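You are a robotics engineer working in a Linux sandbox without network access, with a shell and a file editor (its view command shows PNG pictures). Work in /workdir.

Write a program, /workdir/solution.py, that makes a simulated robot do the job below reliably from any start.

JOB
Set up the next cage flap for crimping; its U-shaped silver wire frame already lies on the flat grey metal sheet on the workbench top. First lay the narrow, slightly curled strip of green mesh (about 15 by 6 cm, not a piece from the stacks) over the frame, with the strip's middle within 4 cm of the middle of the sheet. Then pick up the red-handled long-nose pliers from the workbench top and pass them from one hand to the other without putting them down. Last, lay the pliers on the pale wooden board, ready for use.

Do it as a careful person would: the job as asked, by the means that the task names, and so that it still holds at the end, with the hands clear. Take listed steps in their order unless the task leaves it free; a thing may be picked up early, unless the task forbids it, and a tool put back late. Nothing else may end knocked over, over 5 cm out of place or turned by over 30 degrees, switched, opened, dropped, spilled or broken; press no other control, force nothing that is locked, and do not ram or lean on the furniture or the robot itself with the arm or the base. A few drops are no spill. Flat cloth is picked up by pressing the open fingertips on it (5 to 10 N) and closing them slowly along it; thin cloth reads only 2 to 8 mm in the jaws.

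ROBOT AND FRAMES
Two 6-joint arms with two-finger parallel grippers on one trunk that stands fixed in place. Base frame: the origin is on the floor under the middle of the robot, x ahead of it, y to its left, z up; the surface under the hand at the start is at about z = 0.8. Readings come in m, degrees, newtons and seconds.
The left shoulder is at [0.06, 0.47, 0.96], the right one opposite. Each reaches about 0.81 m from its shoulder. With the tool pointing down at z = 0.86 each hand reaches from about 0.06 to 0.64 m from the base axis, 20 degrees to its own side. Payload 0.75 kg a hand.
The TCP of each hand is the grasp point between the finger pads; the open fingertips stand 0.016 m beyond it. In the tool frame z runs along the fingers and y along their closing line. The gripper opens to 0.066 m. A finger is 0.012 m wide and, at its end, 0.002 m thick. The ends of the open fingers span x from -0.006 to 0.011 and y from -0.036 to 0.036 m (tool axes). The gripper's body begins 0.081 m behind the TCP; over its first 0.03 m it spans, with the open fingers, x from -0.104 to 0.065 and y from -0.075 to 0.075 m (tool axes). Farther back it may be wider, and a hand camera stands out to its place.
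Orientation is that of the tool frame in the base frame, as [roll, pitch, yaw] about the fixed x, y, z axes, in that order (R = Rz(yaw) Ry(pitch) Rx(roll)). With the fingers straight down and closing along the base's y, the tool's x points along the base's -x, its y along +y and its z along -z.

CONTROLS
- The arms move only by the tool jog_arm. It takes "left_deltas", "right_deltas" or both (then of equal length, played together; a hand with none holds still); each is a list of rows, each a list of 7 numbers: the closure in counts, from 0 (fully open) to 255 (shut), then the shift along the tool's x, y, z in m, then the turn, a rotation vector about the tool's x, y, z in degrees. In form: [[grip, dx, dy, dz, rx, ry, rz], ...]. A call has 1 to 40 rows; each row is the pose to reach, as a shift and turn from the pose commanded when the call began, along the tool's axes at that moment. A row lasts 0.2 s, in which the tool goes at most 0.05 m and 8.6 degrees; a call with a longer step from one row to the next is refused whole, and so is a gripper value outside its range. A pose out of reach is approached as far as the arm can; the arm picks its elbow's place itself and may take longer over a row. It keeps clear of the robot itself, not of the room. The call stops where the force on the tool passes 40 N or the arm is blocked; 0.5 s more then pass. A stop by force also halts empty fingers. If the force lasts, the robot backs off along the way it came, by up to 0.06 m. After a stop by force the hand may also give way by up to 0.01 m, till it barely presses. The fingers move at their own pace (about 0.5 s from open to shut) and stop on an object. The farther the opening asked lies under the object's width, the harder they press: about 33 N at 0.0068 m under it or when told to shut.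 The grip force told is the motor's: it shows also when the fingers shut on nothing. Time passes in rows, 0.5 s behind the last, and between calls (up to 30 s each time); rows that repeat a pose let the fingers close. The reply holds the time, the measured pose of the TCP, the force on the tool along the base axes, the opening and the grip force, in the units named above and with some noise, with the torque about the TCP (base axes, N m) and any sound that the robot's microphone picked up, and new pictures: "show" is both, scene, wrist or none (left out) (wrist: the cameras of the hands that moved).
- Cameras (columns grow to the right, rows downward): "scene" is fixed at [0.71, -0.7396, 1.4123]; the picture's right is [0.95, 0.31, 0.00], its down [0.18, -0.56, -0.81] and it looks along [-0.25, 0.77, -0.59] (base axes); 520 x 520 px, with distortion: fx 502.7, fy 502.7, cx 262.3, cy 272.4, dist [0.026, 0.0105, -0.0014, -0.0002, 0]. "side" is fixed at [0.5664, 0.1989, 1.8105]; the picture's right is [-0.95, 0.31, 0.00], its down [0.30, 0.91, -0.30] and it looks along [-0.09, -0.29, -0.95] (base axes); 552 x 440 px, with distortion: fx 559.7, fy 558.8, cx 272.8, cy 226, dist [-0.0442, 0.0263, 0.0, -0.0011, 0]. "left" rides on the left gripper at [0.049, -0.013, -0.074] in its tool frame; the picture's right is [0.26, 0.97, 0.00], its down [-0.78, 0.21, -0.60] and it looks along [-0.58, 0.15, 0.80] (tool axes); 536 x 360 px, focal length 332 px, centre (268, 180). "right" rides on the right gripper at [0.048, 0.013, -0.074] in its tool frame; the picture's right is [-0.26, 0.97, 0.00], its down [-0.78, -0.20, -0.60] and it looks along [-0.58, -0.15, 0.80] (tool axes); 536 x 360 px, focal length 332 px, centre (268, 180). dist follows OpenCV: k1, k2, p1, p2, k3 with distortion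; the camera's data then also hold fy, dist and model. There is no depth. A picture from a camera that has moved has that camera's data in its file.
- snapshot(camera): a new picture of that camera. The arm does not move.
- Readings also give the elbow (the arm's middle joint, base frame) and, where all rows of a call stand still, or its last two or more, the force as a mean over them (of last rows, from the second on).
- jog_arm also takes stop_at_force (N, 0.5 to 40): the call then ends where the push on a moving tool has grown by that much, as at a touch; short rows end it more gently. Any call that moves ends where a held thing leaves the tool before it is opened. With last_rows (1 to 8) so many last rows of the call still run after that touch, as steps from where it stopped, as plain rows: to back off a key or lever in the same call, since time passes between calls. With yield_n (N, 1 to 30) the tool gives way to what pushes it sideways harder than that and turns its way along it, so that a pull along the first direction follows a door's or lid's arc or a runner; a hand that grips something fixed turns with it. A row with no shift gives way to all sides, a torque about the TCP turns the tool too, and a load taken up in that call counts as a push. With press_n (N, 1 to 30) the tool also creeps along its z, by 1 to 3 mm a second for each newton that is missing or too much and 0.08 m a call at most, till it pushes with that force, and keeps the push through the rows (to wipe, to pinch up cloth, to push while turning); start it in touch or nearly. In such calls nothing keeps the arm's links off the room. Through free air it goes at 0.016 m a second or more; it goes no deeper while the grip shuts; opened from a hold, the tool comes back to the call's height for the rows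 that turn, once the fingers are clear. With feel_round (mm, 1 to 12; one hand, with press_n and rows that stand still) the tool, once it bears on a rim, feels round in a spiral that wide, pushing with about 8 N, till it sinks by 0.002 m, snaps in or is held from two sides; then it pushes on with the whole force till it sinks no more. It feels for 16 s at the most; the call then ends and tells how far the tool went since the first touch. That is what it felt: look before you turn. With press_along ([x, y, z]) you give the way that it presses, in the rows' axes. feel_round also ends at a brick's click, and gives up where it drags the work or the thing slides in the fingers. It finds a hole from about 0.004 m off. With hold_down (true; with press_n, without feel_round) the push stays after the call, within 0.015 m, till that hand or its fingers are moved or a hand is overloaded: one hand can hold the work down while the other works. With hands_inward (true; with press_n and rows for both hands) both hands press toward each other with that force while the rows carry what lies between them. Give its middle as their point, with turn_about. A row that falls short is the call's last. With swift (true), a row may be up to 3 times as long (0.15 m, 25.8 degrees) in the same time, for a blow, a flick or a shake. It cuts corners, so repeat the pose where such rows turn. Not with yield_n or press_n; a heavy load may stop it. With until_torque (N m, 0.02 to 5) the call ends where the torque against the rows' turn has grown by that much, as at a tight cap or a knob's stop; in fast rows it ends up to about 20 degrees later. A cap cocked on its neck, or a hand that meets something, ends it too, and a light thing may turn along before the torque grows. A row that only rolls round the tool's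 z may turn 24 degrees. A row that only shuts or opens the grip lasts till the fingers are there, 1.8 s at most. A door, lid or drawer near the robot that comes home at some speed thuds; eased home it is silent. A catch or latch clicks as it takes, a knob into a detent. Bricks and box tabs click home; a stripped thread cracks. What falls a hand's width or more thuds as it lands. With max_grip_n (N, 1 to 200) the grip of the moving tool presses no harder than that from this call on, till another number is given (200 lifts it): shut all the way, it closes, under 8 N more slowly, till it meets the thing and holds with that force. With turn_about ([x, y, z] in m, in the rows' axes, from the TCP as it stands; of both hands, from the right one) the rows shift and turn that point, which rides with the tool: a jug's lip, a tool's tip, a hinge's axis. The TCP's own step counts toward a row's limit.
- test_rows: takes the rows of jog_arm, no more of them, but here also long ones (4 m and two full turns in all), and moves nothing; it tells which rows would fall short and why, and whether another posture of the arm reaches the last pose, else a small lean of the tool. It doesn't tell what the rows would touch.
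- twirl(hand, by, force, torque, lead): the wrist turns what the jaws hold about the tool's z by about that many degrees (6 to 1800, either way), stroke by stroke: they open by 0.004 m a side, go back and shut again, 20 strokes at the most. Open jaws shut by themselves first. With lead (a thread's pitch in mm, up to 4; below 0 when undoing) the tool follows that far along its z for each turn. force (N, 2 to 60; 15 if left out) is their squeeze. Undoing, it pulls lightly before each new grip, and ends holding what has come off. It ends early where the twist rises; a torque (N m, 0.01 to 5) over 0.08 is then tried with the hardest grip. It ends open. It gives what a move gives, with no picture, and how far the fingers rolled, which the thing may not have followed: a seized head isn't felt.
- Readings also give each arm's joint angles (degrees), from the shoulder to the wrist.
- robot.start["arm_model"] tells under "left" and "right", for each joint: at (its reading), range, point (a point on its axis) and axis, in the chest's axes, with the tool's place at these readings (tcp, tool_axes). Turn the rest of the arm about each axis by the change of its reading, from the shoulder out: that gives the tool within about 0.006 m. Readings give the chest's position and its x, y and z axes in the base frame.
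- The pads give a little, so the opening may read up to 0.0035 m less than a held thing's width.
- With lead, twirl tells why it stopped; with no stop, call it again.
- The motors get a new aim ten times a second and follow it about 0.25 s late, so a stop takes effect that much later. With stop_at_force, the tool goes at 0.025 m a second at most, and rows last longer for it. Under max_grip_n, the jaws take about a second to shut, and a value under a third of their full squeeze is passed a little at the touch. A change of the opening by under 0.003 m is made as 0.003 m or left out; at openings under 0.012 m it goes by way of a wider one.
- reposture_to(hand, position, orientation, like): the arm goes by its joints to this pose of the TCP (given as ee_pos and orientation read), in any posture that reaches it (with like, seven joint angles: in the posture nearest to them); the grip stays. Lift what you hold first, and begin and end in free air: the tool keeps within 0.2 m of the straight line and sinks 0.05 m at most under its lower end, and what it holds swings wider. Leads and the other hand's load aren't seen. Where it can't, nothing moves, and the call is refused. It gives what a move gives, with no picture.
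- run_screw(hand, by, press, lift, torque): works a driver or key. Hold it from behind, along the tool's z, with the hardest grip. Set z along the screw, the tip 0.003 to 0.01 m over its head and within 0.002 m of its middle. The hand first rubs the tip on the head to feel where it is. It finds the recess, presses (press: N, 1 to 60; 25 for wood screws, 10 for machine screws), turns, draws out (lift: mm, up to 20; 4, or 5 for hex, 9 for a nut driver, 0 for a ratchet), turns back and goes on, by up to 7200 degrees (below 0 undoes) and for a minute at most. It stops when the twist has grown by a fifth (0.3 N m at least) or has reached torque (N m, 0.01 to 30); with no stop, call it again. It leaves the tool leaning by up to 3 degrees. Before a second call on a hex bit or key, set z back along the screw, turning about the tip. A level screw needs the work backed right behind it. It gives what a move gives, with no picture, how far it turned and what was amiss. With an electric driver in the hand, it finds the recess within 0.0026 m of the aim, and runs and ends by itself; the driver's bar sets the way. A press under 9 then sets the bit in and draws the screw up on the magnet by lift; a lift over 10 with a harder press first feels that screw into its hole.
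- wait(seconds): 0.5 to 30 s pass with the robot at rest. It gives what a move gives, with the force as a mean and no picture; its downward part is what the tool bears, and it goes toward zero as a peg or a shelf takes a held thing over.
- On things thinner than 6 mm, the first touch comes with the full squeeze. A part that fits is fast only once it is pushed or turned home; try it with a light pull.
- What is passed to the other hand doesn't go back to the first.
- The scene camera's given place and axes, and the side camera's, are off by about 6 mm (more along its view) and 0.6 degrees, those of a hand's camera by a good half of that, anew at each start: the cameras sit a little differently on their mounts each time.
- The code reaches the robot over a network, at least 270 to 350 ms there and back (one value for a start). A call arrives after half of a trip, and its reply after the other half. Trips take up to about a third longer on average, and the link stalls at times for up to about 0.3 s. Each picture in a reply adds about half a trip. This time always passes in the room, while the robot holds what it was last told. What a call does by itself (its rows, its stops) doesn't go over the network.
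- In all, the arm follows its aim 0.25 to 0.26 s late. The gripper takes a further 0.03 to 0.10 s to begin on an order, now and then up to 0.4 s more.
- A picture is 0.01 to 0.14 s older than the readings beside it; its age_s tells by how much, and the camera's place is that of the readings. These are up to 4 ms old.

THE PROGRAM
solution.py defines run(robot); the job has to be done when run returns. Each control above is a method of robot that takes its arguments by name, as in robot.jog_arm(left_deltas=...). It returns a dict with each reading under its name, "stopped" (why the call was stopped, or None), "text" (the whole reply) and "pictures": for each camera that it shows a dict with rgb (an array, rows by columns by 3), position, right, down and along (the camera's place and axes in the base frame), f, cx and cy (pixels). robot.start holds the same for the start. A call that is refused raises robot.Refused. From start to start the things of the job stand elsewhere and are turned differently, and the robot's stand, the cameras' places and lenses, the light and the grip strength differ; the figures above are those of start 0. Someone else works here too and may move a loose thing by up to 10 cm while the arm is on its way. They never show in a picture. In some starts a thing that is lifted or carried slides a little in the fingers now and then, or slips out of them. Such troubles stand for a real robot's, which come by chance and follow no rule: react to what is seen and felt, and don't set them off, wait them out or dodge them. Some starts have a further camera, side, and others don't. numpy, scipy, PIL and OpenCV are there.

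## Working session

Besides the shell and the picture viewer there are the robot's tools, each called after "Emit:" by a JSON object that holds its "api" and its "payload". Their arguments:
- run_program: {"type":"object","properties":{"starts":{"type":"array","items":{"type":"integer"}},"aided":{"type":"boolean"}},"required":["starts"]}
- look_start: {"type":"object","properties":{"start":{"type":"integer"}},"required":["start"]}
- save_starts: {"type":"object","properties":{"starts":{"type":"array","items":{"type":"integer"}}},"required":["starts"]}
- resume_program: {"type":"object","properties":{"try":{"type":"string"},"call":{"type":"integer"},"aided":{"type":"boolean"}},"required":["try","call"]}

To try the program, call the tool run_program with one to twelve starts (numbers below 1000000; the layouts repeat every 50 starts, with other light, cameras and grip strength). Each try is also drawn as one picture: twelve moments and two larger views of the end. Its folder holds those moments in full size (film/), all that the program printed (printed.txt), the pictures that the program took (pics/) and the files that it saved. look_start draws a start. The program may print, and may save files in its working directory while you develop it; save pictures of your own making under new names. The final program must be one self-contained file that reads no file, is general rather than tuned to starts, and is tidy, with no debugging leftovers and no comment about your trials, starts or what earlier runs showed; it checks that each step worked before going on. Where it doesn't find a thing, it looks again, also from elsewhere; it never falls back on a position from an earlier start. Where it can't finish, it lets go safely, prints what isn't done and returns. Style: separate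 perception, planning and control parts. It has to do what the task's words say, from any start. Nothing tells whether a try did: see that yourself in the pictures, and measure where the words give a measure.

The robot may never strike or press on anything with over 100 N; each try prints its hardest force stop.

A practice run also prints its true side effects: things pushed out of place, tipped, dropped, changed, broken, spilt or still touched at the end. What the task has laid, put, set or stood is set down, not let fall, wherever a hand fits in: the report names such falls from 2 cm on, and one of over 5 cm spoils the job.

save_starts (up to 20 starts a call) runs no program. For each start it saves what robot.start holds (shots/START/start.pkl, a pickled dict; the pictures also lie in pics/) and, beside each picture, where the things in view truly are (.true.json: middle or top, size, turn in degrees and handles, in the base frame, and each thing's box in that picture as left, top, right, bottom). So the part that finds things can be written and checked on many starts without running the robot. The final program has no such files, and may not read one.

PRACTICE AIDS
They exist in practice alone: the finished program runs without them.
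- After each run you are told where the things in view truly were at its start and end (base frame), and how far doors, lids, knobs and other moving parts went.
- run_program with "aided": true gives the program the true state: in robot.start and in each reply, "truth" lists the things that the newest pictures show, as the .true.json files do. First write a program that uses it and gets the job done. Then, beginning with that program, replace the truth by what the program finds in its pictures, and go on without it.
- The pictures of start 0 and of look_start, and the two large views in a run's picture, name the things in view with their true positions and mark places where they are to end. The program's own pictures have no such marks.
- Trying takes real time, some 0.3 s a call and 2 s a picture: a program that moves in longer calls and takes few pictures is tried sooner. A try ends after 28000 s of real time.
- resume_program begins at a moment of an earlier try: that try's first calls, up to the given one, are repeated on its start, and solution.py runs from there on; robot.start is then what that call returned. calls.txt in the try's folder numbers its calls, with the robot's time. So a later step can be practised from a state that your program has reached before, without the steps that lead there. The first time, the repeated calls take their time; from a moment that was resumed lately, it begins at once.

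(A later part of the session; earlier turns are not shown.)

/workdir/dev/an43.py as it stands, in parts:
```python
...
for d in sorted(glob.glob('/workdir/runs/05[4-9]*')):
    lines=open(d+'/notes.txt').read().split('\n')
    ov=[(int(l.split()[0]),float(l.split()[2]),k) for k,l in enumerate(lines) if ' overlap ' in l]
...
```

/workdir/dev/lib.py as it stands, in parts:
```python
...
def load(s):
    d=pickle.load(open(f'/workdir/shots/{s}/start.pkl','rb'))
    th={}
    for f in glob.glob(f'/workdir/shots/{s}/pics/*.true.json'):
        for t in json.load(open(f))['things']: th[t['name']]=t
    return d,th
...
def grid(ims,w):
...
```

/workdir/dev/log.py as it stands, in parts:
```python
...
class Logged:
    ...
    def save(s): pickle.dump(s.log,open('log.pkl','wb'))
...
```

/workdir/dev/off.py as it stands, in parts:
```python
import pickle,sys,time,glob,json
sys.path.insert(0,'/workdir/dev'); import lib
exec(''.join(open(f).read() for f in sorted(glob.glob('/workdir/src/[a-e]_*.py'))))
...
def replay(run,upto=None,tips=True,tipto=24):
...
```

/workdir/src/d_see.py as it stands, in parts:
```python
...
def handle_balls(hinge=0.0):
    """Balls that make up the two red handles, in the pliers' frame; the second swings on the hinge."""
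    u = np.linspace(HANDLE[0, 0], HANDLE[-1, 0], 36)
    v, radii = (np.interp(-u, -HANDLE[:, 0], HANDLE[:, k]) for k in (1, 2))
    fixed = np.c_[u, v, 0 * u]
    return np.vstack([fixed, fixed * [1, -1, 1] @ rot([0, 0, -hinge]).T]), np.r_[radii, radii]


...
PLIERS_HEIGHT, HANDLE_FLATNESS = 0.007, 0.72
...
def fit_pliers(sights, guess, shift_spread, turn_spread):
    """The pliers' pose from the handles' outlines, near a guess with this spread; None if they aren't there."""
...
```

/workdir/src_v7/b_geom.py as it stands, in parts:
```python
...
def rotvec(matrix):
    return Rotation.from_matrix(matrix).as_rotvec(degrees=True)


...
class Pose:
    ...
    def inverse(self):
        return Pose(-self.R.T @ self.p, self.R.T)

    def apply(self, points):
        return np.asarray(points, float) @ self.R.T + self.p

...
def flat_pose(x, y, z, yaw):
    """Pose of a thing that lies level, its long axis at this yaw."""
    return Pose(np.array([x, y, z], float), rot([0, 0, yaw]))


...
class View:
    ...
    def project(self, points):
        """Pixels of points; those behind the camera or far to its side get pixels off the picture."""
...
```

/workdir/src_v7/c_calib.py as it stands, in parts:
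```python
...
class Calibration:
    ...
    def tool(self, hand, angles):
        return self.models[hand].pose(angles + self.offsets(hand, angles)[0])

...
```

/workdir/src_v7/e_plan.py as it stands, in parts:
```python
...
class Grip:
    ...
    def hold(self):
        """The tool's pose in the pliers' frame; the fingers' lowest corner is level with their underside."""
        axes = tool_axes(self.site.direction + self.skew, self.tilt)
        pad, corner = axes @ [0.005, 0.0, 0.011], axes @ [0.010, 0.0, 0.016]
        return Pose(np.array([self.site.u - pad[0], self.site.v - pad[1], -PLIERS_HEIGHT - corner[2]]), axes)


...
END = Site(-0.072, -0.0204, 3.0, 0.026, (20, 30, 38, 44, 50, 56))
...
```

```bash
cd /workdir; cat > dev/gripfit.py <<'E'
import sys,re; sys.path.insert(0,'/workdir/dev')
from off import *
def one(d):
    L=open(d+'/notes.txt').read().split('\n'); res=[]
    for i,l in enumerate(L):
        if ' meeting ' in l:
            m=re.findall(r'\[(.*?)\]',l); o=[x for x in L[i:] if ' overlap ' in x][:1]
            if o and 'END' in m[1]: res.append((m[0],m[1],int(o[0].split()[0]),float(o[0].split()[-1])))
    if not res: return
    log,C,V,th=replay(d.split('/')[-1],upto=res[0][2]-8)
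    for g,t,k,ov in res[:1]:
        hand='left' if t[0]=='l' else 'right'; tilt=int(t.split()[2][1:]); grip=Grip(hand,END,tilt)
        a=[v for v in V if v.cam==hand and v.i<k][-1]; b=[v for v in V if v.i==k][0]
        o=f'{d[5:]:13s} {g[:-5]:10s} {t[:-5]} ov {ov:.2f} w{log[a.i-1][2][hand+"_width"]*1e3:.1f} f{log[a.i-1][2][hand+"_finger_force"]:.0f}'
        for v in (a,b):
            nominal=v.tool@grip.hold.inverse()
            P=fit_pliers([v],nominal,0.005,(6,10,4))
            if P is None: o+=' none'; continue
            H=P.inverse()@v.tool; e=H.p-grip.hold.p; r=rotvec(nominal.R.T@P.R)
            o+=f' | tcp off {e*1e3} rot {r}'
        print(o,flush=True)
for pat in sys.argv[1:]:
    for d in sorted(glob.glob('runs/'+pat)): one(d)
E
python3 dev/gripfit.py '055*' '056*' '058*' '065*' 2>&1 | cut -c1-190
```

```text
055_start15   r NECK t44 l END t44 ov 0.95 w10.6 f27 none none
055_start22   r NECK t44 l END t44 ov 0.78 w10.7 f20 | tcp off [2.  2.  0.4] rot [ 4.9 -2.3 -4.3] | tcp off [ 1.3  1.7 -0.2] rot [ 3.   1.  -2.7]
055_start23   r NECK t44 l END t44 ov 0.94 w10.9 f20 none none
055_start25   r NECK t44 l END t44 ov 0.95 w10.6 f30 none | tcp off [-2.1 -0.9 -4.1] rot [-1.3 -1.7  0.2]
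055_start7    l NECK t44 r END t44 ov 0.85 w10.7 f21 | tcp off [-4.  -0.2 -1.4] rot [ 2.7 -7.7  4.3] | tcp off [-4.  -0.4 -1.1] rot [ 2.9 -3.6  4.5]
055_start8    l NECK t44 r END t44 ov 0.80 w10.6 f21 | tcp off [-4.8 -2.1 -4.5] rot [ 0.6 -5.   3.3] | tcp off [-5.5 -1.6 -2.8] rot [-1.7  3.2 -0.7]
056_start27   r NECK t51 l END t44 ov 0.95 w10.4 f33 | tcp off [-2.2 -1.  -3. ] rot [-0.2 -2.5  0.7] | tcp off [-2.  -0.9 -3.2] rot [-0.3 -2.6  0.4]
056_start28   r NECK t44 l END t44 ov 0.92 w10.2 f33 none none
056_start29   r NECK t44 l END t44 ov 0.92 w10.3 f32 | tcp off [-2.7  1.7 -0.3] rot [ 5.4 -0.9 -1.4] | tcp off [-2.6  1.9 -0.2] rot [ 5.3  0.7 -2. ]
056_start30   r NECK t51 l END t44 ov 0.94 w10.4 f27 none none
056_start31   r NECK t44 l END t44 ov 0.97 w10.5 f24 none none
056_start32   l NECK t44 r END t44 ov 0.82 w10.2 f33 | tcp off [-4.3 -1.8 -5. ] rot [ 1.5 -4.6  4.7] | tcp off [-4.2 -0.9 -3.5] rot [-1.5  3.8 -1. ]
056_start34   r NECK t44 l END t44 ov 0.94 w10.5 f32 | tcp off [-2.3  0.  -1.9] rot [ 0.8 -3.8 -0. ] | tcp off [-2.5 -0.  -2. ] rot [ 0.7 -4.2 -0. ]
056_start35   l NECK t44 r END t44 ov 0.84 w10.5 f33 | tcp off [-5.2 -0.4 -4.5] rot [-0.3 -4.5  3.2] | tcp off [-5.9 -0.7 -3.7] rot [ 0.3 -1.8  4.3]
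058_start111  l NECK t44 r END t44 ov 0.18 w10.1 f29 none none
058_start117  r NECK t44 l END t44 ov 0.96 w10.6 f30 none none
058_start122  r NECK t44 l END t44 ov 0.87 w10.5 f32 none none
058_start136  r NECK t44 l END t44 ov 0.94 w10.6 f30 | tcp off [-0.8 -0.1 -2.3] rot [-1.1 -1.8  0.4] | tcp off [-0.7 -0.1 -2.5] rot [-1.3 -2.3  0.1]
058_start161  l NECK t44 r END t44 ov 0.87 w10.6 f21 | tcp off [-3.8 -1.1 -5.8] rot [-0.4 -1.2  1.5] | tcp off [-4.  -1.5 -6.2] rot [ 0.1 -3.7  2.5]
058_start172  r NECK t44 l END t44 ov 0.89 w10.5 f33 none none
065_start304  r NECK t51 l END t44 ov 0.39 w10.5 f19 none none
065_start306  l NECK t38 r END t50 ov 0.82 w10.4 f33 | tcp off [-4.7 -0.6 -2.2] rot [ 1.7 -8.5  5.7] | tcp off [-3.7 -0.5 -2.5] rot [ 0.2 -5.9  3. ]
065_start307  l NECK t44 r END t44 ov 0.82 w10.3 f33 | tcp off [-2.8 -0.9 -1. ] rot [-0.1 -3.   1. ] | tcp off [-2.6 -0.8 -0.9] rot [-0.7 -1.3  0.3]
065_start308  l NECK t38 r END t50 ov 0.69 w10.4 f32 none | tcp off [-2.1  0.  -6. ] rot [ 1.6 -2.3  2.8]
065_start309  l NECK t44 r END t44 ov 0.85 w10.7 f30 none none
```

```bash
cd /workdir; python3 - <<'E'
import sys,pickle,glob; sys.path.insert(0,'dev'); import lib,cv2,numpy as np
ims=[]
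for run in '065_start304 056_start27 056_start30 055_start22 058_start111 058_start161 065_start307 065_start309'.split():
    L=open(f'runs/{run}/notes.txt').read().split('\n'); i=[k for k,l in enumerate(L) if ' meeting ' in l][0]
    k=int([x for x in L[i:] if ' overlap ' in x][0].split()[0]); log=pickle.load(open(f'runs/{run}/log.pkl','rb'))
    c,p=list(log[k-4][2]['pictures'].items())[0]
    im=cv2.resize(p['rgb'][70:250,190:370],(360,360),interpolation=cv2.INTER_CUBIC); im=(255*(im/255)**0.7).astype(np.uint8); cv2.putText(im,f'{run[9:]} {c}',(5,18),0,0.6,(255,255,0),2); ims.append(im)
    print(run,[x.strip()[:120] for x in L[i:] if x.split() and x.split()[0] in (str(k-7),str(k-6),str(k-5))])
lib.save('/workdir/m1.png',lib.grid(ims,4))
E
```

```text
065_start304 ['74 trace [1] 0.005 -> None err [0.6 1.1 0.6] dz -0.8 0.3 F [17.0, -9.9, -2.5] e48 p65', '75 trace [1] 0.004 -> None err [ 1.6 -0.8 -0.1] dz -1.1 0.4 F [-18.9, 13.3, 2.9] e47 p63', '76 squeeze 200 -> None w10.5 z862.1']
056_start27 ['74 trace [1] 0.005 -> None err [0.1 0.  0.2] dz -0.2 0.2 F [-12.4, 10.4, 1.3] e84 p49', '75 trace [1] 0.004 -> None err [-0.1 -0.4 -0.4] dz 0.4 0.1 F [-11.0, 11.5, 4.5] e82 p47', '76 squeeze 200 -> None w10.4 z866.5']
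056_start30 ['75 trace [1] 0.005 -> None err [0.6 0.5 0.9] dz -1.1 0.3 F [-6.5, 6.9, 2.6] e89 p44', '76 trace [1] 0.004 -> None err [ 0.2 -1.1 -0.4] dz 0.2 0.0 F [-11.4, 11.2, 2.3] e87 p42', '77 squeeze 200 -> None w10.4 z868.7']
055_start22 ['107 trace [1] 0.005 -> None err [ 1.  -0.7  0.4] dz -0.9 0.1 F [-13.4, 12.0, 2.8] e81 p52', '108 trace [1] 0.004 -> None err [-0.8  0.8  0.4] dz 0.2 0.2 F [-10.3, 11.5, 3.8] e79 p50', '109 squeeze 200 -> None w10.7 z864.2']
058_start111 ['137 trace [1] 0.005 -> None err [-0.1 -0.1  0. ] dz 0.0 0.2 F [-14.1, -11.0, 1.9] e81 p37', '138 trace [1] 0.004 -> None err [ 0.7  0.5 -0.1] dz -0.4 0.5 F [-12.4, -11.0, 3.7] e78 p36', '139 squeeze 200 -> None w10.1 z864.8']
058_start161 ['134 trace [1] 0.005 -> None err [0.5 0.6 0.1] dz -0.4 0.4 F [-11.4, -10.5, 2.7] e84 p31', '135 trace [1] 0.004 -> None err [ 0.5 -1.4 -0.4] dz -0.1 0.3 F [-12.4, -10.1, 4.0] e80 p30', '136 squeeze 200 -> None w10.6 z862.5']
065_start307 ['94 trace [1] 0.005 -> None err [-0.2 -0.9  0.2] dz 0.0 0.2 F [-14.3, -8.3, 3.4] e75 p34', '95 trace [1] 0.004 -> None err [ 0.5  2.4 -0.3] dz -0.2 0.2 F [-11.5, -10.3, 4.2] e73 p33', '96 squeeze 200 -> None w10.3 z867.3']
065_start309 ['89 trace [1] 0.005 -> None err [-0.1 -0.4 -0.1] dz 0.2 0.4 F [-20.7, -13.0, 1.7] e54 p45', '90 trace [1] 0.004 -> None err [ 1.4  0.3 -0.4] dz -0.7 0.3 F [-21.2, -14.4, 1.7] e50 p45', '91 squeeze 200 -> None w10.7 z866.1']
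```

View /workdir/m1.png

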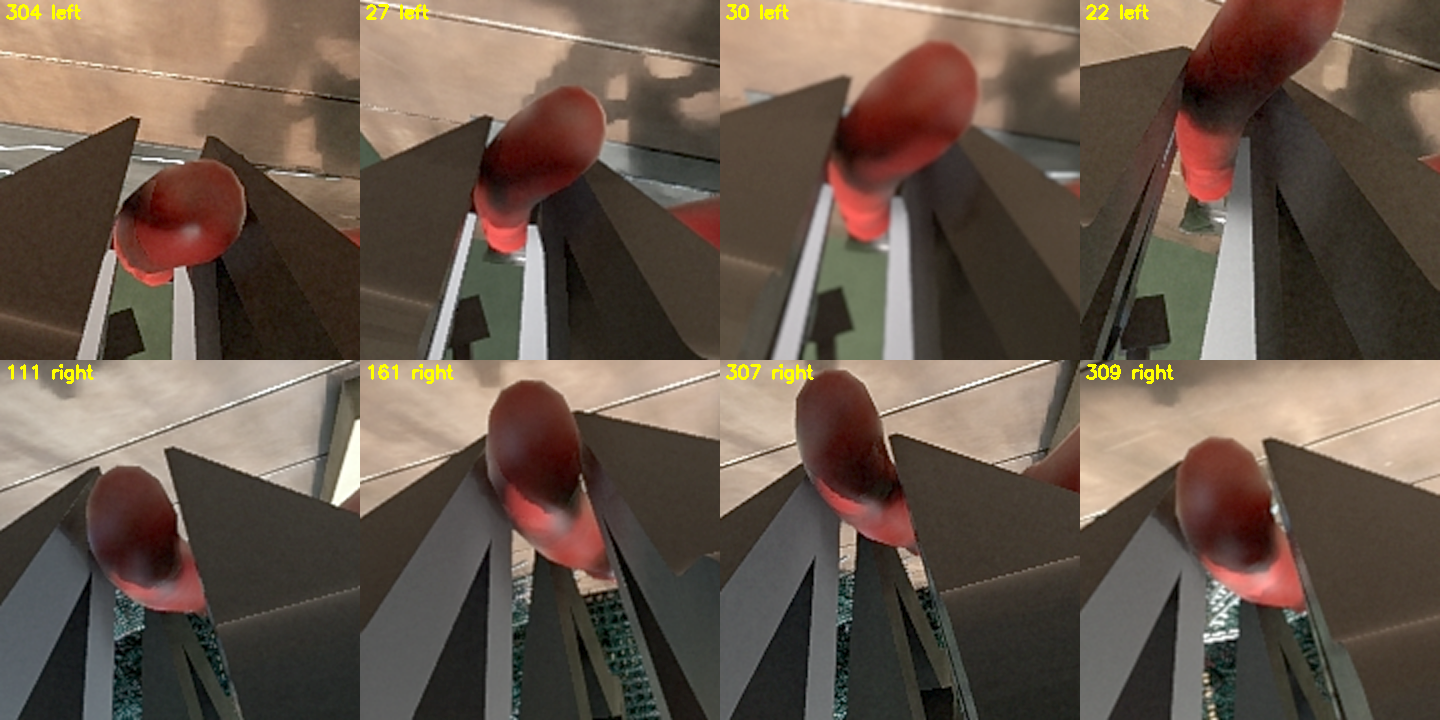

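```bash
cd /workdir; ls -t dev/e*.py | head -12; for f in runs/05[2-4]*/table.txt; do echo $f; cut -c1-170 $f; done; grep -l "meeting" dev/e*.py
```

```text
dev/e36.py
dev/e35.py
dev/e34.py
dev/e33.py
dev/e32.py
dev/e31.py
dev/e30.py
dev/e24.py
dev/e23.py
dev/e22.py
dev/e21.py
dev/e20.py
runs/05[2-4]*/table.txt
dev/e30.pycut: 'runs/05[2-4]*/table.txt': No such file or directory
```

```bash
cd /workdir; cat dev/e30.py; for f in runs/05[2-4]*/printed.txt; do echo $f; cut -c1-170 $f; done
```

```text
N0,E0=NECK,END
SETS={'A':(N0,replace(E0,u=-0.072,v=-0.0204,direction=3.0)),
'B':(replace(N0,u=-0.039,v=-0.013,direction=196.0),replace(E0,u=-0.066,v=-0.0198,direction=6.0)),
'H':(Site(0.011,0.0,180.0,0.034,N0.tilts,widths=(0.011,0.026),lift=0.0015),replace(E0,u=-0.047,v=-0.0158,direction=14.0,opening=0.021)),
'P':(Site(0.002,0.0,180.0,0.036,N0.tilts,widths=(0.011,0.026)),replace(E0,u=-0.047,v=-0.0158,direction=14.0,opening=0.021))}
VARIANTS=[('A',0.003,0),('H',0.003,0),('B',0.003,0),('P',0.003,0),('A',0.003,4),('H',0.006,5),('B',0.003,4),('P',0.0,-5),('A',0.003,-4),('H',0.0,5),('B',0.003,-4),('P',0.006,-5)]
def tilt_now(job,hand):
    r=job.rig.robot.snapshot(camera=hand)
    t=[t for t in r['truth'] if t['name']=='long-nose pliers']
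    return t[0]['tilt'] if t else None
def one(self,key,depth,dd):
        global NECK,END
        NECK,END=SETS[key]; du=ease=0
        giving=None
        while giving is None: giving = self.pick_pliers()
        planner = self.planner()
        taking = planner.taking(giving)[1]
        giver, taker = self.arms[giving.hand], self.arms[taking.hand]
        self.carry(giver, planner.meeting(giving, taking))
        self.resting.discard(taker.hand); gw=giver.width
        hold=replace(taking,site=replace(taking.site,u=taking.site.u+du,v=taking.site.v+(max(du-0.002,0)*0.05 if du>0 else du*0.25)),skew=dd).hold
        pliers = giver.pose @ giving.hold.inverse()
        aslant = bearing((pliers @ taking.hold).R[:, 2]) * 0.4
        taker.swing(planner.viewpoint(taker.hand, pliers.apply(HANDLES_MIDDLE), 0.24, aslant))
        shots = [self.rig.shoot(taker.hand)]
        tool = self.held_pliers(shots, pliers) @ hold
        taker.arrive(tool.shifted(-0.045 * tool.R[:, 2]))
        shots.append(self.rig.shoot(taker.hand))
        t0=tilt_now(self,taker.hand)
        P=self.held_pliers(shots, pliers)
        tool = (P @ hold).shifted(-depth * UP)
        taker.open_to(taking.site.opening)
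        taker.trace([tool.shifted(-0.024 * tool.R[:, 2])], 0.005)
        taker.settle(tool.shifted(-0.024 * tool.R[:, 2]), 0.0015, 0.002)
        taker.trace([tool], 0.004)
        taker.settle(tool, 0.0025, 0.0025, 1)
        err=P.R.T@(taker.pose.p-tool.p)*1e3
        self.rig.shoot(taker.hand,False)
        self.grasp(taker, Load.of_pliers(taking)); w0=taker.width; F=self.rig.reply[taker.hand+'_finger_force']
        t1=tilt_now(self,taker.hand)
        if ease: giver.squeeze(4); t1=(t1,tilt_now(self,taker.hand),round(taker.width*1e3,1),round(giver.width*1e3,1),self.rig.reply[giver.hand+'_finger_force'])
        giver.open_to(giving.site.opening); t2=tilt_now(self,taker.hand)
        del self.loads[giver.hand]; self.back_off(giver); t3=''
        self.rest(giver.hand); t4=tilt_now(self,taker.hand)
        print(f'{key} {depth} {dd} {ease} | {fmt(giving)} gw{gw*1e3:.1f} F{F:.0f} err {err} w {w0*1e3:.1f} {taker.width*1e3:.1f} tilt',t0,t1,t2,t3,t4)
        self.set_down(taker,self.resting_pose('pliers',P))
def _run(robot):
    job=Job(robot)
    job.persist(job.survey,2)
    job.persist(job.find_frame,3)
    job.persist(job.move_strip,4)
    for v in VARIANTS:
        if v is None: job.first_hand=OTHER[job.first_hand]; continue
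        try: one(job,*v)
        except Trouble as e: print(v,e); job.withdraw(); job.second_hand=None
    job.withdraw()
runs/052_start7/printed.txt
0 0.007 0 | [l NECK t44 k0.0] F21 err [-1.  -0.8 -0.5] w 10.7 10.7 tilt 2 2 26 26 26
0 0.003 0 | [l NECK t44 k0.0] F21 err [ 0.6 -0.9 -0.4] w 10.7 10.7 tilt 1 1 1 1 1
0.004 0.007 0 | [l NECK t44 k0.0] F21 err [-0.2  0.2 -0.6] w 10.7 10.4 tilt 1 1 1 1 1
0.004 0.003 0 | [l NECK t44 k0.0] F22 err [ 0.  -0.7 -0.3] w 10.7 10.7 tilt 1 2 2 2 2
0 0.0 0 | [l NECK t44 k0.0] F21 err [ 0.5 -0.3  0. ] w 11.0 10.7 tilt 1 1 3 3 4
0.007 0.007 0 | [l NECK t44 k0.0] F21 err [ 0.1 -0.3  0. ] w 10.7 10.4 tilt 1 1 1 1 0
0 0.007 -5 | [l NECK t44 k0.0] F21 err [-1.   1.8 -0.6] w 9.9 9.6 tilt 1 1 9 9 9
0.003 0.005 4 | [l NECK t44 k0.0] F21 err [-0.1 -1.5 -0.7] w 11.6 10.7 tilt 1 1 15 15 15
runs/052_start8/printed.txt
(0, 0.007, 0) the pliers' handles did not show in the other hand
0 0.003 0 | [l NECK t44 k0.0] F21 err [ 0.6 -0.2 -0.2] w 11.0 10.6 tilt 1 1 4 4 4
0.004 0.007 0 | [l NECK t44 k0.0] F21 err [-0.2 -0.3  0.8] w 10.8 10.8 tilt 1 1 1 1 1
0.004 0.003 0 | [l NECK t44 k0.0] F21 err [-0.7  0.4 -0.7] w 10.8 10.6 tilt 1 1 3 3 4
0 0.0 0 | [l NECK t44 k0.0] F21 err [0.  1.4 0.6] w 10.8 10.8 tilt 1 1 16 16 16
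(0.007, 0.007, 0) the pliers' handles did not show in the other hand
0 0.007 -5 | [l NECK t44 k0.0] F21 err [ 0.7 -0.2 -2.9] w 8.5 8.5 tilt 1 1 2 2 2
0.003 0.005 4 | [l NECK t44 k0.0] F21 err [ 0.4  2.  -0.1] w 11.5 10.8 tilt 1 1 19 19 19
runs/053_start22/printed.txt
0.006 0.007 -2 0 | [r NECK t44 k0.0] F20 err [-0.1 -0.1  0.3] w 10.7 10.5 tilt 1 1 18  18
0.006 0.007 4 0 | [r NECK t44 k0.0] F20 err [-1.8 -0.6 -1.3] w 10.7 10.0 tilt 1 1 29  29
0.006 0.007 4 1 | [r NECK t44 k0.0] F20 err [-0.6 -1.6 -2.1] w 10.5 10.0 tilt 1 (1, 1, 10.3, 11.0, 4.8) 28  28
0.006 0.007 -8 0 | [r NECK t44 k0.0] F20 err [-0.4 -2.  -0.8] w 11.2 10.7 tilt 0 0 12  13
0.006 0.007 -8 1 | [r NECK t44 k0.0] F20 err [-0.1 -0.3 -2. ] w 11.0 10.5 tilt 1 (1, 2, 10.7, 11.0, 4.7) 27  28
0.006 0.012 -2 1 | [r NECK t44 k0.0] F20 err [-0.2 -0.4 -0.8] w 8.5 8.5 tilt 1 (1, 1, 8.5, 11.0, 5.7) 1  0
0.006 0.002 -2 1 | [r NECK t44 k0.0] F20 err [-0.7 -0.2 -0.8] w 10.7 10.7 tilt 1 (1, 1, 10.7, 11.0, 5.5) 1  1
0.0 0.009 0 1 | [r NECK t44 k0.0] F20 err [ 0.4  0.1 -0.1] w 10.5 10.7 tilt 1 (1, 1, 10.5, 11.0, 5.3) 27  27
(0, 0.007, 0, 0) the left hand was stopped: stopped in row 1 (left hand): the force on the tool passed its limit at 40 N (the readings are from after the stop); the comma
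(-0.004, 0.007, 0, 0) the left hand was stopped: stopped in row 1 (left hand): the force on the tool passed its limit at 40 N (the readings are from after the stop); the 
-0.004 0.007 6 1 | [l END t44 k0.0] F20 err [-0.8 -0.2  0.9] w 10.5 10.0 tilt 0 (8, 9, 10.3, 11.2, 4.8) 10  10
-0.004 0.007 -6 1 | [l END t44 k0.0] F20 err [ 1.1 -0.3 -0.6] w 10.0 9.7 tilt 0 (12, 13, 9.7, 11.5, 5.2) 13  13
-0.004 0.011 0 1 | [l END t44 k0.0] F20 err [-0.2 -1.9 -0.1] w 10.0 10.0 tilt 1 (14, 14, 10.0, 11.2, 5.5) 14  14
runs/053_start8/printed.txt
0.006 0.007 -2 0 | [l NECK t44 k0.0] F21 err [-1.3 -0.3 -0.6] w 10.4 10.6 tilt 7 8 29  29
0.006 0.007 4 0 | [l NECK t44 k0.0] F22 err [-0.  -0.3  0.6] w 9.7 9.5 tilt 1 1 2  2
0.006 0.007 4 1 | [l NECK t44 k0.0] F21 err [-0.8 -0.  -0.1] w 11.2 10.6 tilt 1 (0, 0, 11.0, 11.2, 5.0) 19  19
0.006 0.007 -8 0 | [l NECK t44 k0.0] F21 err [-0.7  0.6  0.2] w 11.0 10.6 tilt 1 1 28  28
0.006 0.007 -8 1 | [l NECK t44 k0.0] F21 err [ 0.9  1.8 -0.1] w 9.5 8.8 tilt 1 (1, 1, 9.5, 11.0, 5.2) 19  19
0.006 0.012 -2 1 | [l NECK t44 k0.0] F21 err [ 0.3 -0.   0.4] w 9.7 9.5 tilt 1 (1, 4, 9.7, 11.2, 4.4) 29  28
0.006 0.002 -2 1 | [l NECK t44 k0.0] F21 err [ 0.6  0.4 -0. ] w 10.6 10.6 tilt 1 (1, 1, 10.6, 11.0, 5.4) 1  1
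0.0 0.009 0 1 | [l NECK t44 k0.0] F21 err [-0.9  1.1 -0.7] w 10.6 10.6 tilt 1 (1, 1, 10.6, 11.0, 6.4) 26  26
0 0.007 0 0 | [r END t44 k0.0] F20 err [ 0.1 -0.3  0.4] w 10.4 10.3 tilt 0 7 7  8
-0.004 0.007 0 0 | [r END t44 k0.0] F21 err [ 0.3 -1.9 -0.5] w 10.3 10.3 tilt 0 5 5  5
-0.004 0.007 6 1 | [r END t44 k0.0] F21 err [ 0.5 -0.8  1.9] w 10.6 10.3 tilt 0 (7, 9, 10.3, 11.5, 4.5) 10  10
-0.004 0.007 -6 1 | [r END t44 k0.0] F21 err [ 1.6  0.9 -1.6] w 11.0 10.4 tilt 0 (14, 15, 10.4, 11.9, 5.0) 17  17
-0.004 0.011 0 1 | [r END t44 k0.0] F21 err [ 0.7  0.1 -0.1] w 9.4 9.4 tilt 1 (18, 18, 9.4, 11.2, 5.4) 18  18
runs/054_start22/printed.txt
('A', 0.003, 0) the right hand was stopped: stopped in row 3 (right hand): the held thing left the tool; the commanded pose is now the measured one
('H', 0.003, 0) the pliers lie out of reach
('B', 0.003, 0) the pliers lie out of reach
('P', 0.003, 0) the pliers lie out of reach
('A', 0.003, 4) the pliers lie out of reach
('H', 0.006, 5) the pliers lie out of reach
('B', 0.003, 4) the pliers lie out of reach
('P', 0.0, -5) the pliers lie out of reach
('A', 0.003, -4) the pliers lie out of reach
('H', 0.0, 5) the pliers lie out of reach
('B', 0.003, -4) the pliers lie out of reach
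('P', 0.006, -5) the pliers lie out of reach
runs/054_start8/printed.txt
A 0.003 0 0 | [l NECK t44 k0.0] gw10.3 F21 err [ 0.4 -0.4 -0.4] w 10.6 10.6 tilt 1 1 1  1
('H', 0.003, 0) the pliers' handles did not show in the other hand
B 0.003 0 0 | [l NECK t44 k0.0] gw10.4 F20 err [ 0.2 -1.3  0.3] w 10.6 10.6 tilt 1 1 2  2
('P', 0.003, 0) the pliers' handles did not show in the other hand
A 0.003 4 0 | [l NECK t44 k0.0] gw10.4 F21 err [0.5 0.7 0.6] w 11.2 10.4 tilt 1 1 2  3
('H', 0.006, 5) the pliers' handles did not show in the other hand
B 0.003 4 0 | [l NECK t44 k0.0] gw10.3 F21 err [-0.6 -1.   0.2] w 11.2 10.8 tilt 1 1 3  3
('P', 0.0, -5) the right hand reads 0 mm on the pliers
A 0.003 -4 0 | [l NECK t44 k0.0] gw10.4 F21 err [-0.5  0.4 -0.3] w 11.2 10.6 tilt 1 1 4  4
('H', 0.0, 5) the left hand was stopped: stopped in row 2 (right hand): the held thing left the tool; the commanded pose is now the measured one
B 0.003 -4 0 | [l NECK t44 k0.0] gw10.3 F21 err [ 0.  -0.1 -1.6] w 11.0 10.8 tilt 1 1 1  1
P 0.006 -5 0 | [l NECK t44 k0.0] gw14.6 F21 err [ 0.3 -0.7 -1.8] w 12.2 10.3 tilt 30 31 29  29
```

```bash
cd /workdir; sed -n 203,270p src/d_see.py; grep -n "def learn_tips" -A32 src/c_calib.py; grep -n "def tool" -A8 src/c_calib.py; grep -n "def camera" -A12 src/c_calib.py
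```

```text
STRIP_SIZE, MESH_PITCH = np.array([0.146, 0.061]), 0.0127
PLIERS_HEIGHT, HANDLE_FLATNESS = 0.007, 0.72
HANDLE = np.array([[-0.0307, -0.0118, 0.0053], [-0.038, -0.0143, 0.0045], [-0.056, -0.0188, 0.0050],
                   [-0.073, -0.0207, 0.0049], [-0.0955, -0.0203, 0.0042]])
HANDLES_MIDDLE = np.array([-0.06, 0.0, 0.0])
SHEET = slab_pattern(sheet_cue, 0.002, SHEET_SIZE, 0.02, 0.5)
BOARD = slab_pattern(board_cue, BOARD_HEIGHT, BOARD_SIZE, 0.02, 0.45)
STRIP = slab_pattern(mesh_cue, 0.009, STRIP_SIZE, 0.02, 0.4)
STRIP_WIRES = grid_pattern()
PLIERS = handles_pattern()
PATTERNS = {"sheet": SHEET, "board": BOARD, "strip": STRIP, "pliers": PLIERS}


def fit_strip(sight, guess, reach):
    """The strip's pose from its wires, near a guess; None if they aren't there."""
    pose, score = STRIP_WIRES.match([sight], guess, reach, 0.001, np.arange(-5.0, 5.1, 1.0))
    if score < STRIP_WIRES.enough:
        return None
    return STRIP_WIRES.match([sight], pose, 0.002, 0.0006, np.arange(-1.0, 1.1, 0.5))[0]


def frame_middle(sight, sheet):
    """The middle of the silver wire that lies on the sheet, in the sheet's frame."""
    grid = bench_grid(*np.outer(SHEET_SIZE / 2 - 0.01, [-1, 1]), 0.001, 0.001)
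    wire = grid[evidence([sight], silver_cue, sheet.apply(grid)) > 0.5]
    if len(wire) < 100:
        raise Trouble("the wire frame did not show on the sheet")
    return wire.mean(axis=0)


def red_contours(sight):
    red = ((red_cue(sight.tones) > 0.5) & (sight.clear > 0)).astype(np.uint8)
    contours = cv2.findContours(cv2.morphologyEx(red, cv2.MORPH_CLOSE, np.ones((3, 3))),
                                cv2.RETR_EXTERNAL, cv2.CHAIN_APPROX_NONE)[0]
    return [line for line in contours if len(line) > 15]


def red_patches(sight):
    """A mask of what is red, together with the sheen that it encloses."""
    return cv2.drawContours(np.zeros_like(sight.clear), red_contours(sight), -1, 1.0, cv2.FILLED)


def red_outline(sight):
    """Rays along the outlines of red patches, but for where the robot or the picture's edge cuts them."""
    pixels = np.vstack([np.zeros((0, 2), int)] + [line[:, 0] for line in red_contours(sight)])
    pixels = pixels[cv2.erode(sight.clear, np.ones((5, 5)))[pixels[:, 1], pixels[:, 0]] > 0]
    return sight.rays(pixels.astype(float)) if len(pixels) else np.zeros((0, 3))


def outline_misses(pose, hinge, sight, rays):
    """By how much rays pass outside the handles, and how far along them that is."""
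    centres, radii = handle_balls(hinge)
    squash = np.array([1.0, 1.0, HANDLE_FLATNESS])
    to_centres = centres - pose.inverse().apply(sight.pose.p) * squash
    directions = rays @ pose.R * squash
    along = directions @ to_centres.T / np.linalg.norm(directions, axis=1, keepdims=True)
    misses = np.sqrt(np.maximum(np.sum(to_centres ** 2, axis=1) - along ** 2, 1e-12)) - radii
    return misses.min(axis=1), np.linalg.norm(to_centres, axis=1).mean()


def redness(pose, hinge, sights):
    """Of the handles' points that these sights should show, the share that is red."""
    points = pose.apply(handle_balls(hinge)[0])[None]
    seen = np.array([sight.sample(sight.clear, points)[0] > 0.99 for sight in sights])
    red = np.array([sight.sample(red_patches(sight), points)[0] > 0.5 for sight in sights])
    return (seen & red).sum() / max(seen.sum(), 20)


227:    def learn_tips(self, hand, pictures):
228-        """Take in where the open fingertips are; the mean of several pictures blurs all else away."""
229-        shade = np.mean([np.log(p["rgb"].mean(axis=2, dtype=np.float32) + 8) for p in pictures], axis=0)
230-        shade = cv2.GaussianBlur(shade, (0, 0), 0.8)
231-        for _ in range(2):
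232-            view = View(pictures[0], self.mount(hand))
233-            self.tips = [tip for tip in self.tips if tip[0] != hand]
234-            for side in (1, -1):
235-                shift = find_tip(shade, view.project(tip_outline(side)))
236-                middle = tip_outline(side)[1:3].mean(axis=0)
237-                if shift is not None:
238-                    self.tips.append((hand, pictures[0], middle, view.project(middle) + shift))
239-            self.refit()
240-
241-    def fixed_view(self, picture):
242-        """A fixed camera's view, its pose set right by the seams."""
243-        view, doubt = View(picture), np.diag(self.FIXED_JITTER ** 2)
244-        if not self.shots:
245-            return view
246-        seams = self.number(view.pose, doubt, find_seams(view))
247-        return View(picture, self.adjust(view.pose, doubt, seams)[0])
121:    def tool(self, hand, angles):
122-        return self.models[hand].pose(angles + self.offsets(hand, angles)[0])
123-
124-    def readings_for(self, hand, pose):
125-        """The angles that the joints read when the tool truly has this pose."""
126-        true = self.models[hand].solve(pose)
127-        return true - self.offsets(hand, true)[0]
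128-
129-    def mount(self, hand):
133:    def camera(self, hand, angles):
134-        """The camera's pose, and how its turn and its shift from the seams depend on the state."""
135-        offsets, levers = self.offsets(hand, angles)
136-        tool, axes, points = self.models[hand].chain(angles + offsets)
137-        pose = tool @ self.mount(hand)
138-        joints = np.vstack([axes.T, np.radians(np.cross(axes, pose.p - points)).T])
139-        jacobian = np.zeros((6, len(self.state)))
140-        jacobian[4, 0] = -1.0
141-        jacobian[:, self.slots[hand]] = np.hstack([joints, joints * levers, np.kron(np.eye(2), tool.R)])
142-        return pose, jacobian
143-
144-    def misses(self, pose, seams):
145-        """Angles (rad) by which rays miss their seams, and their slopes in the camera's turn and shift."""
```

```bash
cd /workdir; cat > dev/gripfit2.py <<'E'
import sys,re; sys.path.insert(0,'/workdir/dev')
from off import *
import off
def fit(sights,guess,a,b):
    r=off.redness; off.redness=lambda *x:(setattr(off,'RED',r(*x)),1)[1]
    P=fit_pliers(sights,guess,a,b); off.redness=r; return P,off.RED
def overlay(v,Ps):
    im=(255*(v.rgb/255)**0.7).astype(np.uint8); im[v.clear==0]=im[v.clear==0]*0.6+[0,0,60]
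    im=cv2.resize(im,None,fx=2,fy=2)
    for P,col in zip(Ps,((0,255,0),(255,255,0))):
        m=np.zeros(im.shape[:2],np.uint8); c,r=handle_balls()
        sph=np.random.default_rng(0).normal(size=(300,3)); sph/=np.linalg.norm(sph,axis=1,keepdims=True)
        for ci,ri in zip(c,r): cv2.fillConvexPoly(m,cv2.convexHull((v.project(P.apply(ci+ri*sph/[1,1,HANDLE_FLATNESS]))*2+0.5).astype(np.int32)),1)
        cv2.drawContours(im,cv2.findContours(m,cv2.RETR_LIST,cv2.CHAIN_APPROX_NONE)[0],-1,col,1)
    return im[60:560,260:1000]
ims=[]
for run in sys.argv[1:]:
    log,C,V,th=replay(run,upto=70)
    L=open(f'runs/{run}/notes.txt').read().split('\n')
    outs=[l.strip() for l in open(f'runs/{run}/printed.txt')]
    ms=[i for i,l in enumerate(L) if ' meeting ' in l]
    for n,i in enumerate(ms):
        seg=L[i:ms[n+1] if n+1<len(ms) else None]; m=re.findall(r'\[(.*?)\]',L[i])
        hp=[x for x in seg if ' held_pliers ' in x and 'RAISED' not in x]; sq=[x for x in seg if ' squeeze 200' in x]
        if len(hp)<2 or not sq or 'END' not in m[1]: continue
        hand='left' if m[1][0]=='l' else 'right'; k=int(sq[0].split()[0]); grip=Grip(hand,END,int(m[1].split()[2][1:]))
        vs=[v for v in V if v.cam==hand and int(L[i].split()[0])<v.i<k]
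        x,y,z,yaw=map(float,re.findall(r'-> \((.*?),(.*?),(.*?) y(.*?) t',hp[1])[0])
        P0,_=fit(vs[:2],flat_pose(x,y,z,yaw),0.008,5.0); close=vs[-1]
        P1,red=fit([close],P0,0.004,1.0)
        P2,red2=fit(vs[1:2]+[close],P0,0.004,3.0)
        off_=lambda P:((P.inverse()@close.tool).p-grip.hold.p)*1e3
        print(run[4:],n,hand[0],off_(P0),off_(P1),f'{red:.2f}',off_(P2),f'{red2:.2f}','|',outs[n][:18],outs[n].split('tilt')[-1][-7:],flush=True)
        if n<2: ims.append(overlay(close,[P0,P1]))
lib.save('/workdir/m1.png',lib.grid(ims[:4],2))
E
python3 dev/gripfit2.py 052_start7 053_start22 052_start8 053_start8 2>&1 | cut -c1-190
```

```text
start7 0 r [-4.5 -0.7 -7.5] [ -2.3  -0.9 -11.2] 0.20 [ -1.5  -1.  -10.6] 1.00 | 0 0.007 0 | [l NEC 6 26 26
start7 1 r [-3.1 -0.8 -3.3] [-5.  -0.6 -0.3] 0.95 [-4.8 -0.7 -0.6] 1.00 | 0 0.003 0 | [l NEC 1 1 1 1
start7 2 r [ 0.   0.5 -7.4] [ 1.   0.3 -6.3] 0.65 [ 1.   0.6 -6. ] 1.00 | 0.004 0.007 0 | [l 1 1 1 1
start7 3 r [ 0.3 -0.4 -3.1] [ 0.2  0.6 -6.6] 0.65 [ 2.  -0.2 -6.9] 0.94 | 0.004 0.003 0 | [l 2 2 2 2
start7 4 r [-3.1 -0.2  0.4] [-4.3  0.1 -1. ] 0.80 [-2.2  0.  -1.7] 1.00 | 0 0.0 0 | [l NECK  1 3 3 4
start7 5 r [ 3.2  0.2 -6.7] [ 2.5  0.4 -5.4] 0.70 [ 3.2  0.3 -5.4] 1.00 | 0.007 0.007 0 | [l 1 1 1 0
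start7 6 r [-4.9  2.  -7.2] [ -7.2   1.9 -11.7] 0.30 [ -5.7   1.5 -12. ] 0.92 | 0 0.007 -5 | [l NE 1 9 9 9
start7 7 r [-0.8 -1.8 -5.4] [ 0.2 -1.4 -5.1] 0.70 [-1.8 -1.6 -3.7] 1.00 | 0.003 0.005 4 | [l 5 15 15
start22 0 l [ 2.5  0.8 -6.7] [ 2.6  1.3 -3.9] 1.00 [ 3.8  1.3 -2.3] 1.00 | 0.006 0.007 -2 0 |  18  18
start22 1 l [ 0.5 -1.2 -7.8] [  0.1  -0.6 -10.3] 1.00 [  6.2   1.2 -11.9] 1.00 | 0.006 0.007 4 0 |   29  29
start22 2 l [ 1.3 -2.3 -8.5] [  0.3  -2.1 -11.1] 1.00 [  7.2  -0.1 -12.9] 1.00 | 0.006 0.007 4 1 |   28  28
start22 3 l [ 1.5 -1.6 -8.3] [ 2.5 -1.3 -9.4] 1.00 [  5.2  -1.2 -10.1] 1.00 | 0.006 0.007 -8 0 |  12  13
start22 4 l [ 1.8  0.2 -9.4] [  3.6   0.6 -11.3] 1.00 [  6.2   0.9 -11.9] 1.00 | 0.006 0.007 -8 1 |  27  28
start22 5 l [  1.8  -0.9 -12.9] [  2.3  -2.2 -15.6] 1.00 [  8.2  -0.1 -17.4] 1.00 | 0.006 0.012 -2 1 | 7) 1  0
start22 6 l [ 1.1 -0.2 -3.3] [ 1.8  0.2 -3.5] 1.00 [ 4.   0.9 -4.2] 1.00 | 0.006 0.002 -2 1 | 5) 1  1
start22 7 l [-3.6 -0.4 -8.3] [-3.7  0.1 -9.7] 1.00 [  0.1   1.  -10.9] 1.00 | 0.0 0.009 0 1 | [r  27  27
start8 1 r [-3.  -0.1 -3.1] [-3.5 -1.1 -5.2] 0.40 [ 1.2 -1.  -6.2] 1.00 | 0 0.003 0 | [l NEC 1 4 4 4
start8 2 r [ 0.1 -0.2 -6.1] [ 1.   0.1 -5.9] 0.85 [-1.3 -0.2 -5.7] 0.87 | 0.004 0.007 0 | [l 1 1 1 1
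start8 3 r [-0.5  0.7 -3.6] [-1.4  0.4 -1.1] 0.85 [-1.4  0.5 -1.2] 0.97 | 0.004 0.003 0 | [l 1 3 3 4
start8 4 r [-3.7  1.5  0.9] [-3.4  2.   1.1] 1.00 [-4.4  1.9  1.5] 0.91 | 0 0.0 0 | [l NECK  6 16 16
start8 6 r [ -3.6  -0.1 -10.6] [ -3.5   0.8 -15.5] 0.00 [  1.7  -0.8 -17. ] 0.96 | 0 0.007 -5 | [l NE 1 2 2 2
start8 7 r [-0.2  1.9 -5.1] [ 0.2  1.8 -5.5] 0.50 [-0.3  1.8 -5.3] 0.93 | 0.003 0.005 4 | [l 9 19 19
start8 0 r [ 0.6  0.9 -7.5] [  1.1   0.3 -10.4] 0.40 [  4.9   0.4 -11.5] 1.00 | 0.006 0.007 -2 0 |  29  29
start8 1 r [ 2.2 -0.7 -6.7] [  4.1   0.1 -12.5] 0.15 [  4.8  -0.7 -12.4] 1.00 | 0.006 0.007 4 0 |   1 2  2
start8 2 r [ 1.2 -0.1 -6.9] [ 2.2  0.1 -7.8] 0.55 [ 1.3 -0.1 -6.9] 1.00 | 0.006 0.007 4 1 |   19  19
start8 3 r [ 1.4  1.6 -6.4] [ 0.7  1.8 -8.8] 0.40 [ 3.9  1.8 -9.2] 0.92 | 0.006 0.007 -8 0 |  28  28
start8 4 r [ 2.6  1.7 -8. ] [  4.4   2.8 -14. ] 0.10 [  4.1   1.4 -14.7] 0.83 | 0.006 0.007 -8 1 |  19  19
start8 5 r [  2.1   0.  -11.9] [  2.9   0.5 -13.3] 0.35 [  2.4   0.5 -13.3] 0.87 | 0.006 0.012 -2 1 |  29  28
start8 6 r [ 3.1  0.7 -1.7] [ 2.6  1.5 -2.4] 0.72 [ 3.6  1.  -2.4] 0.87 | 0.006 0.002 -2 1 | 4) 1  1
start8 7 r [-4.9  1.1 -9.4] [ -4.7   1.5 -11.2] 0.55 [ -4.3   1.2 -11.1] 1.00 | 0.0 0.009 0 1 | [l  26  26
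```

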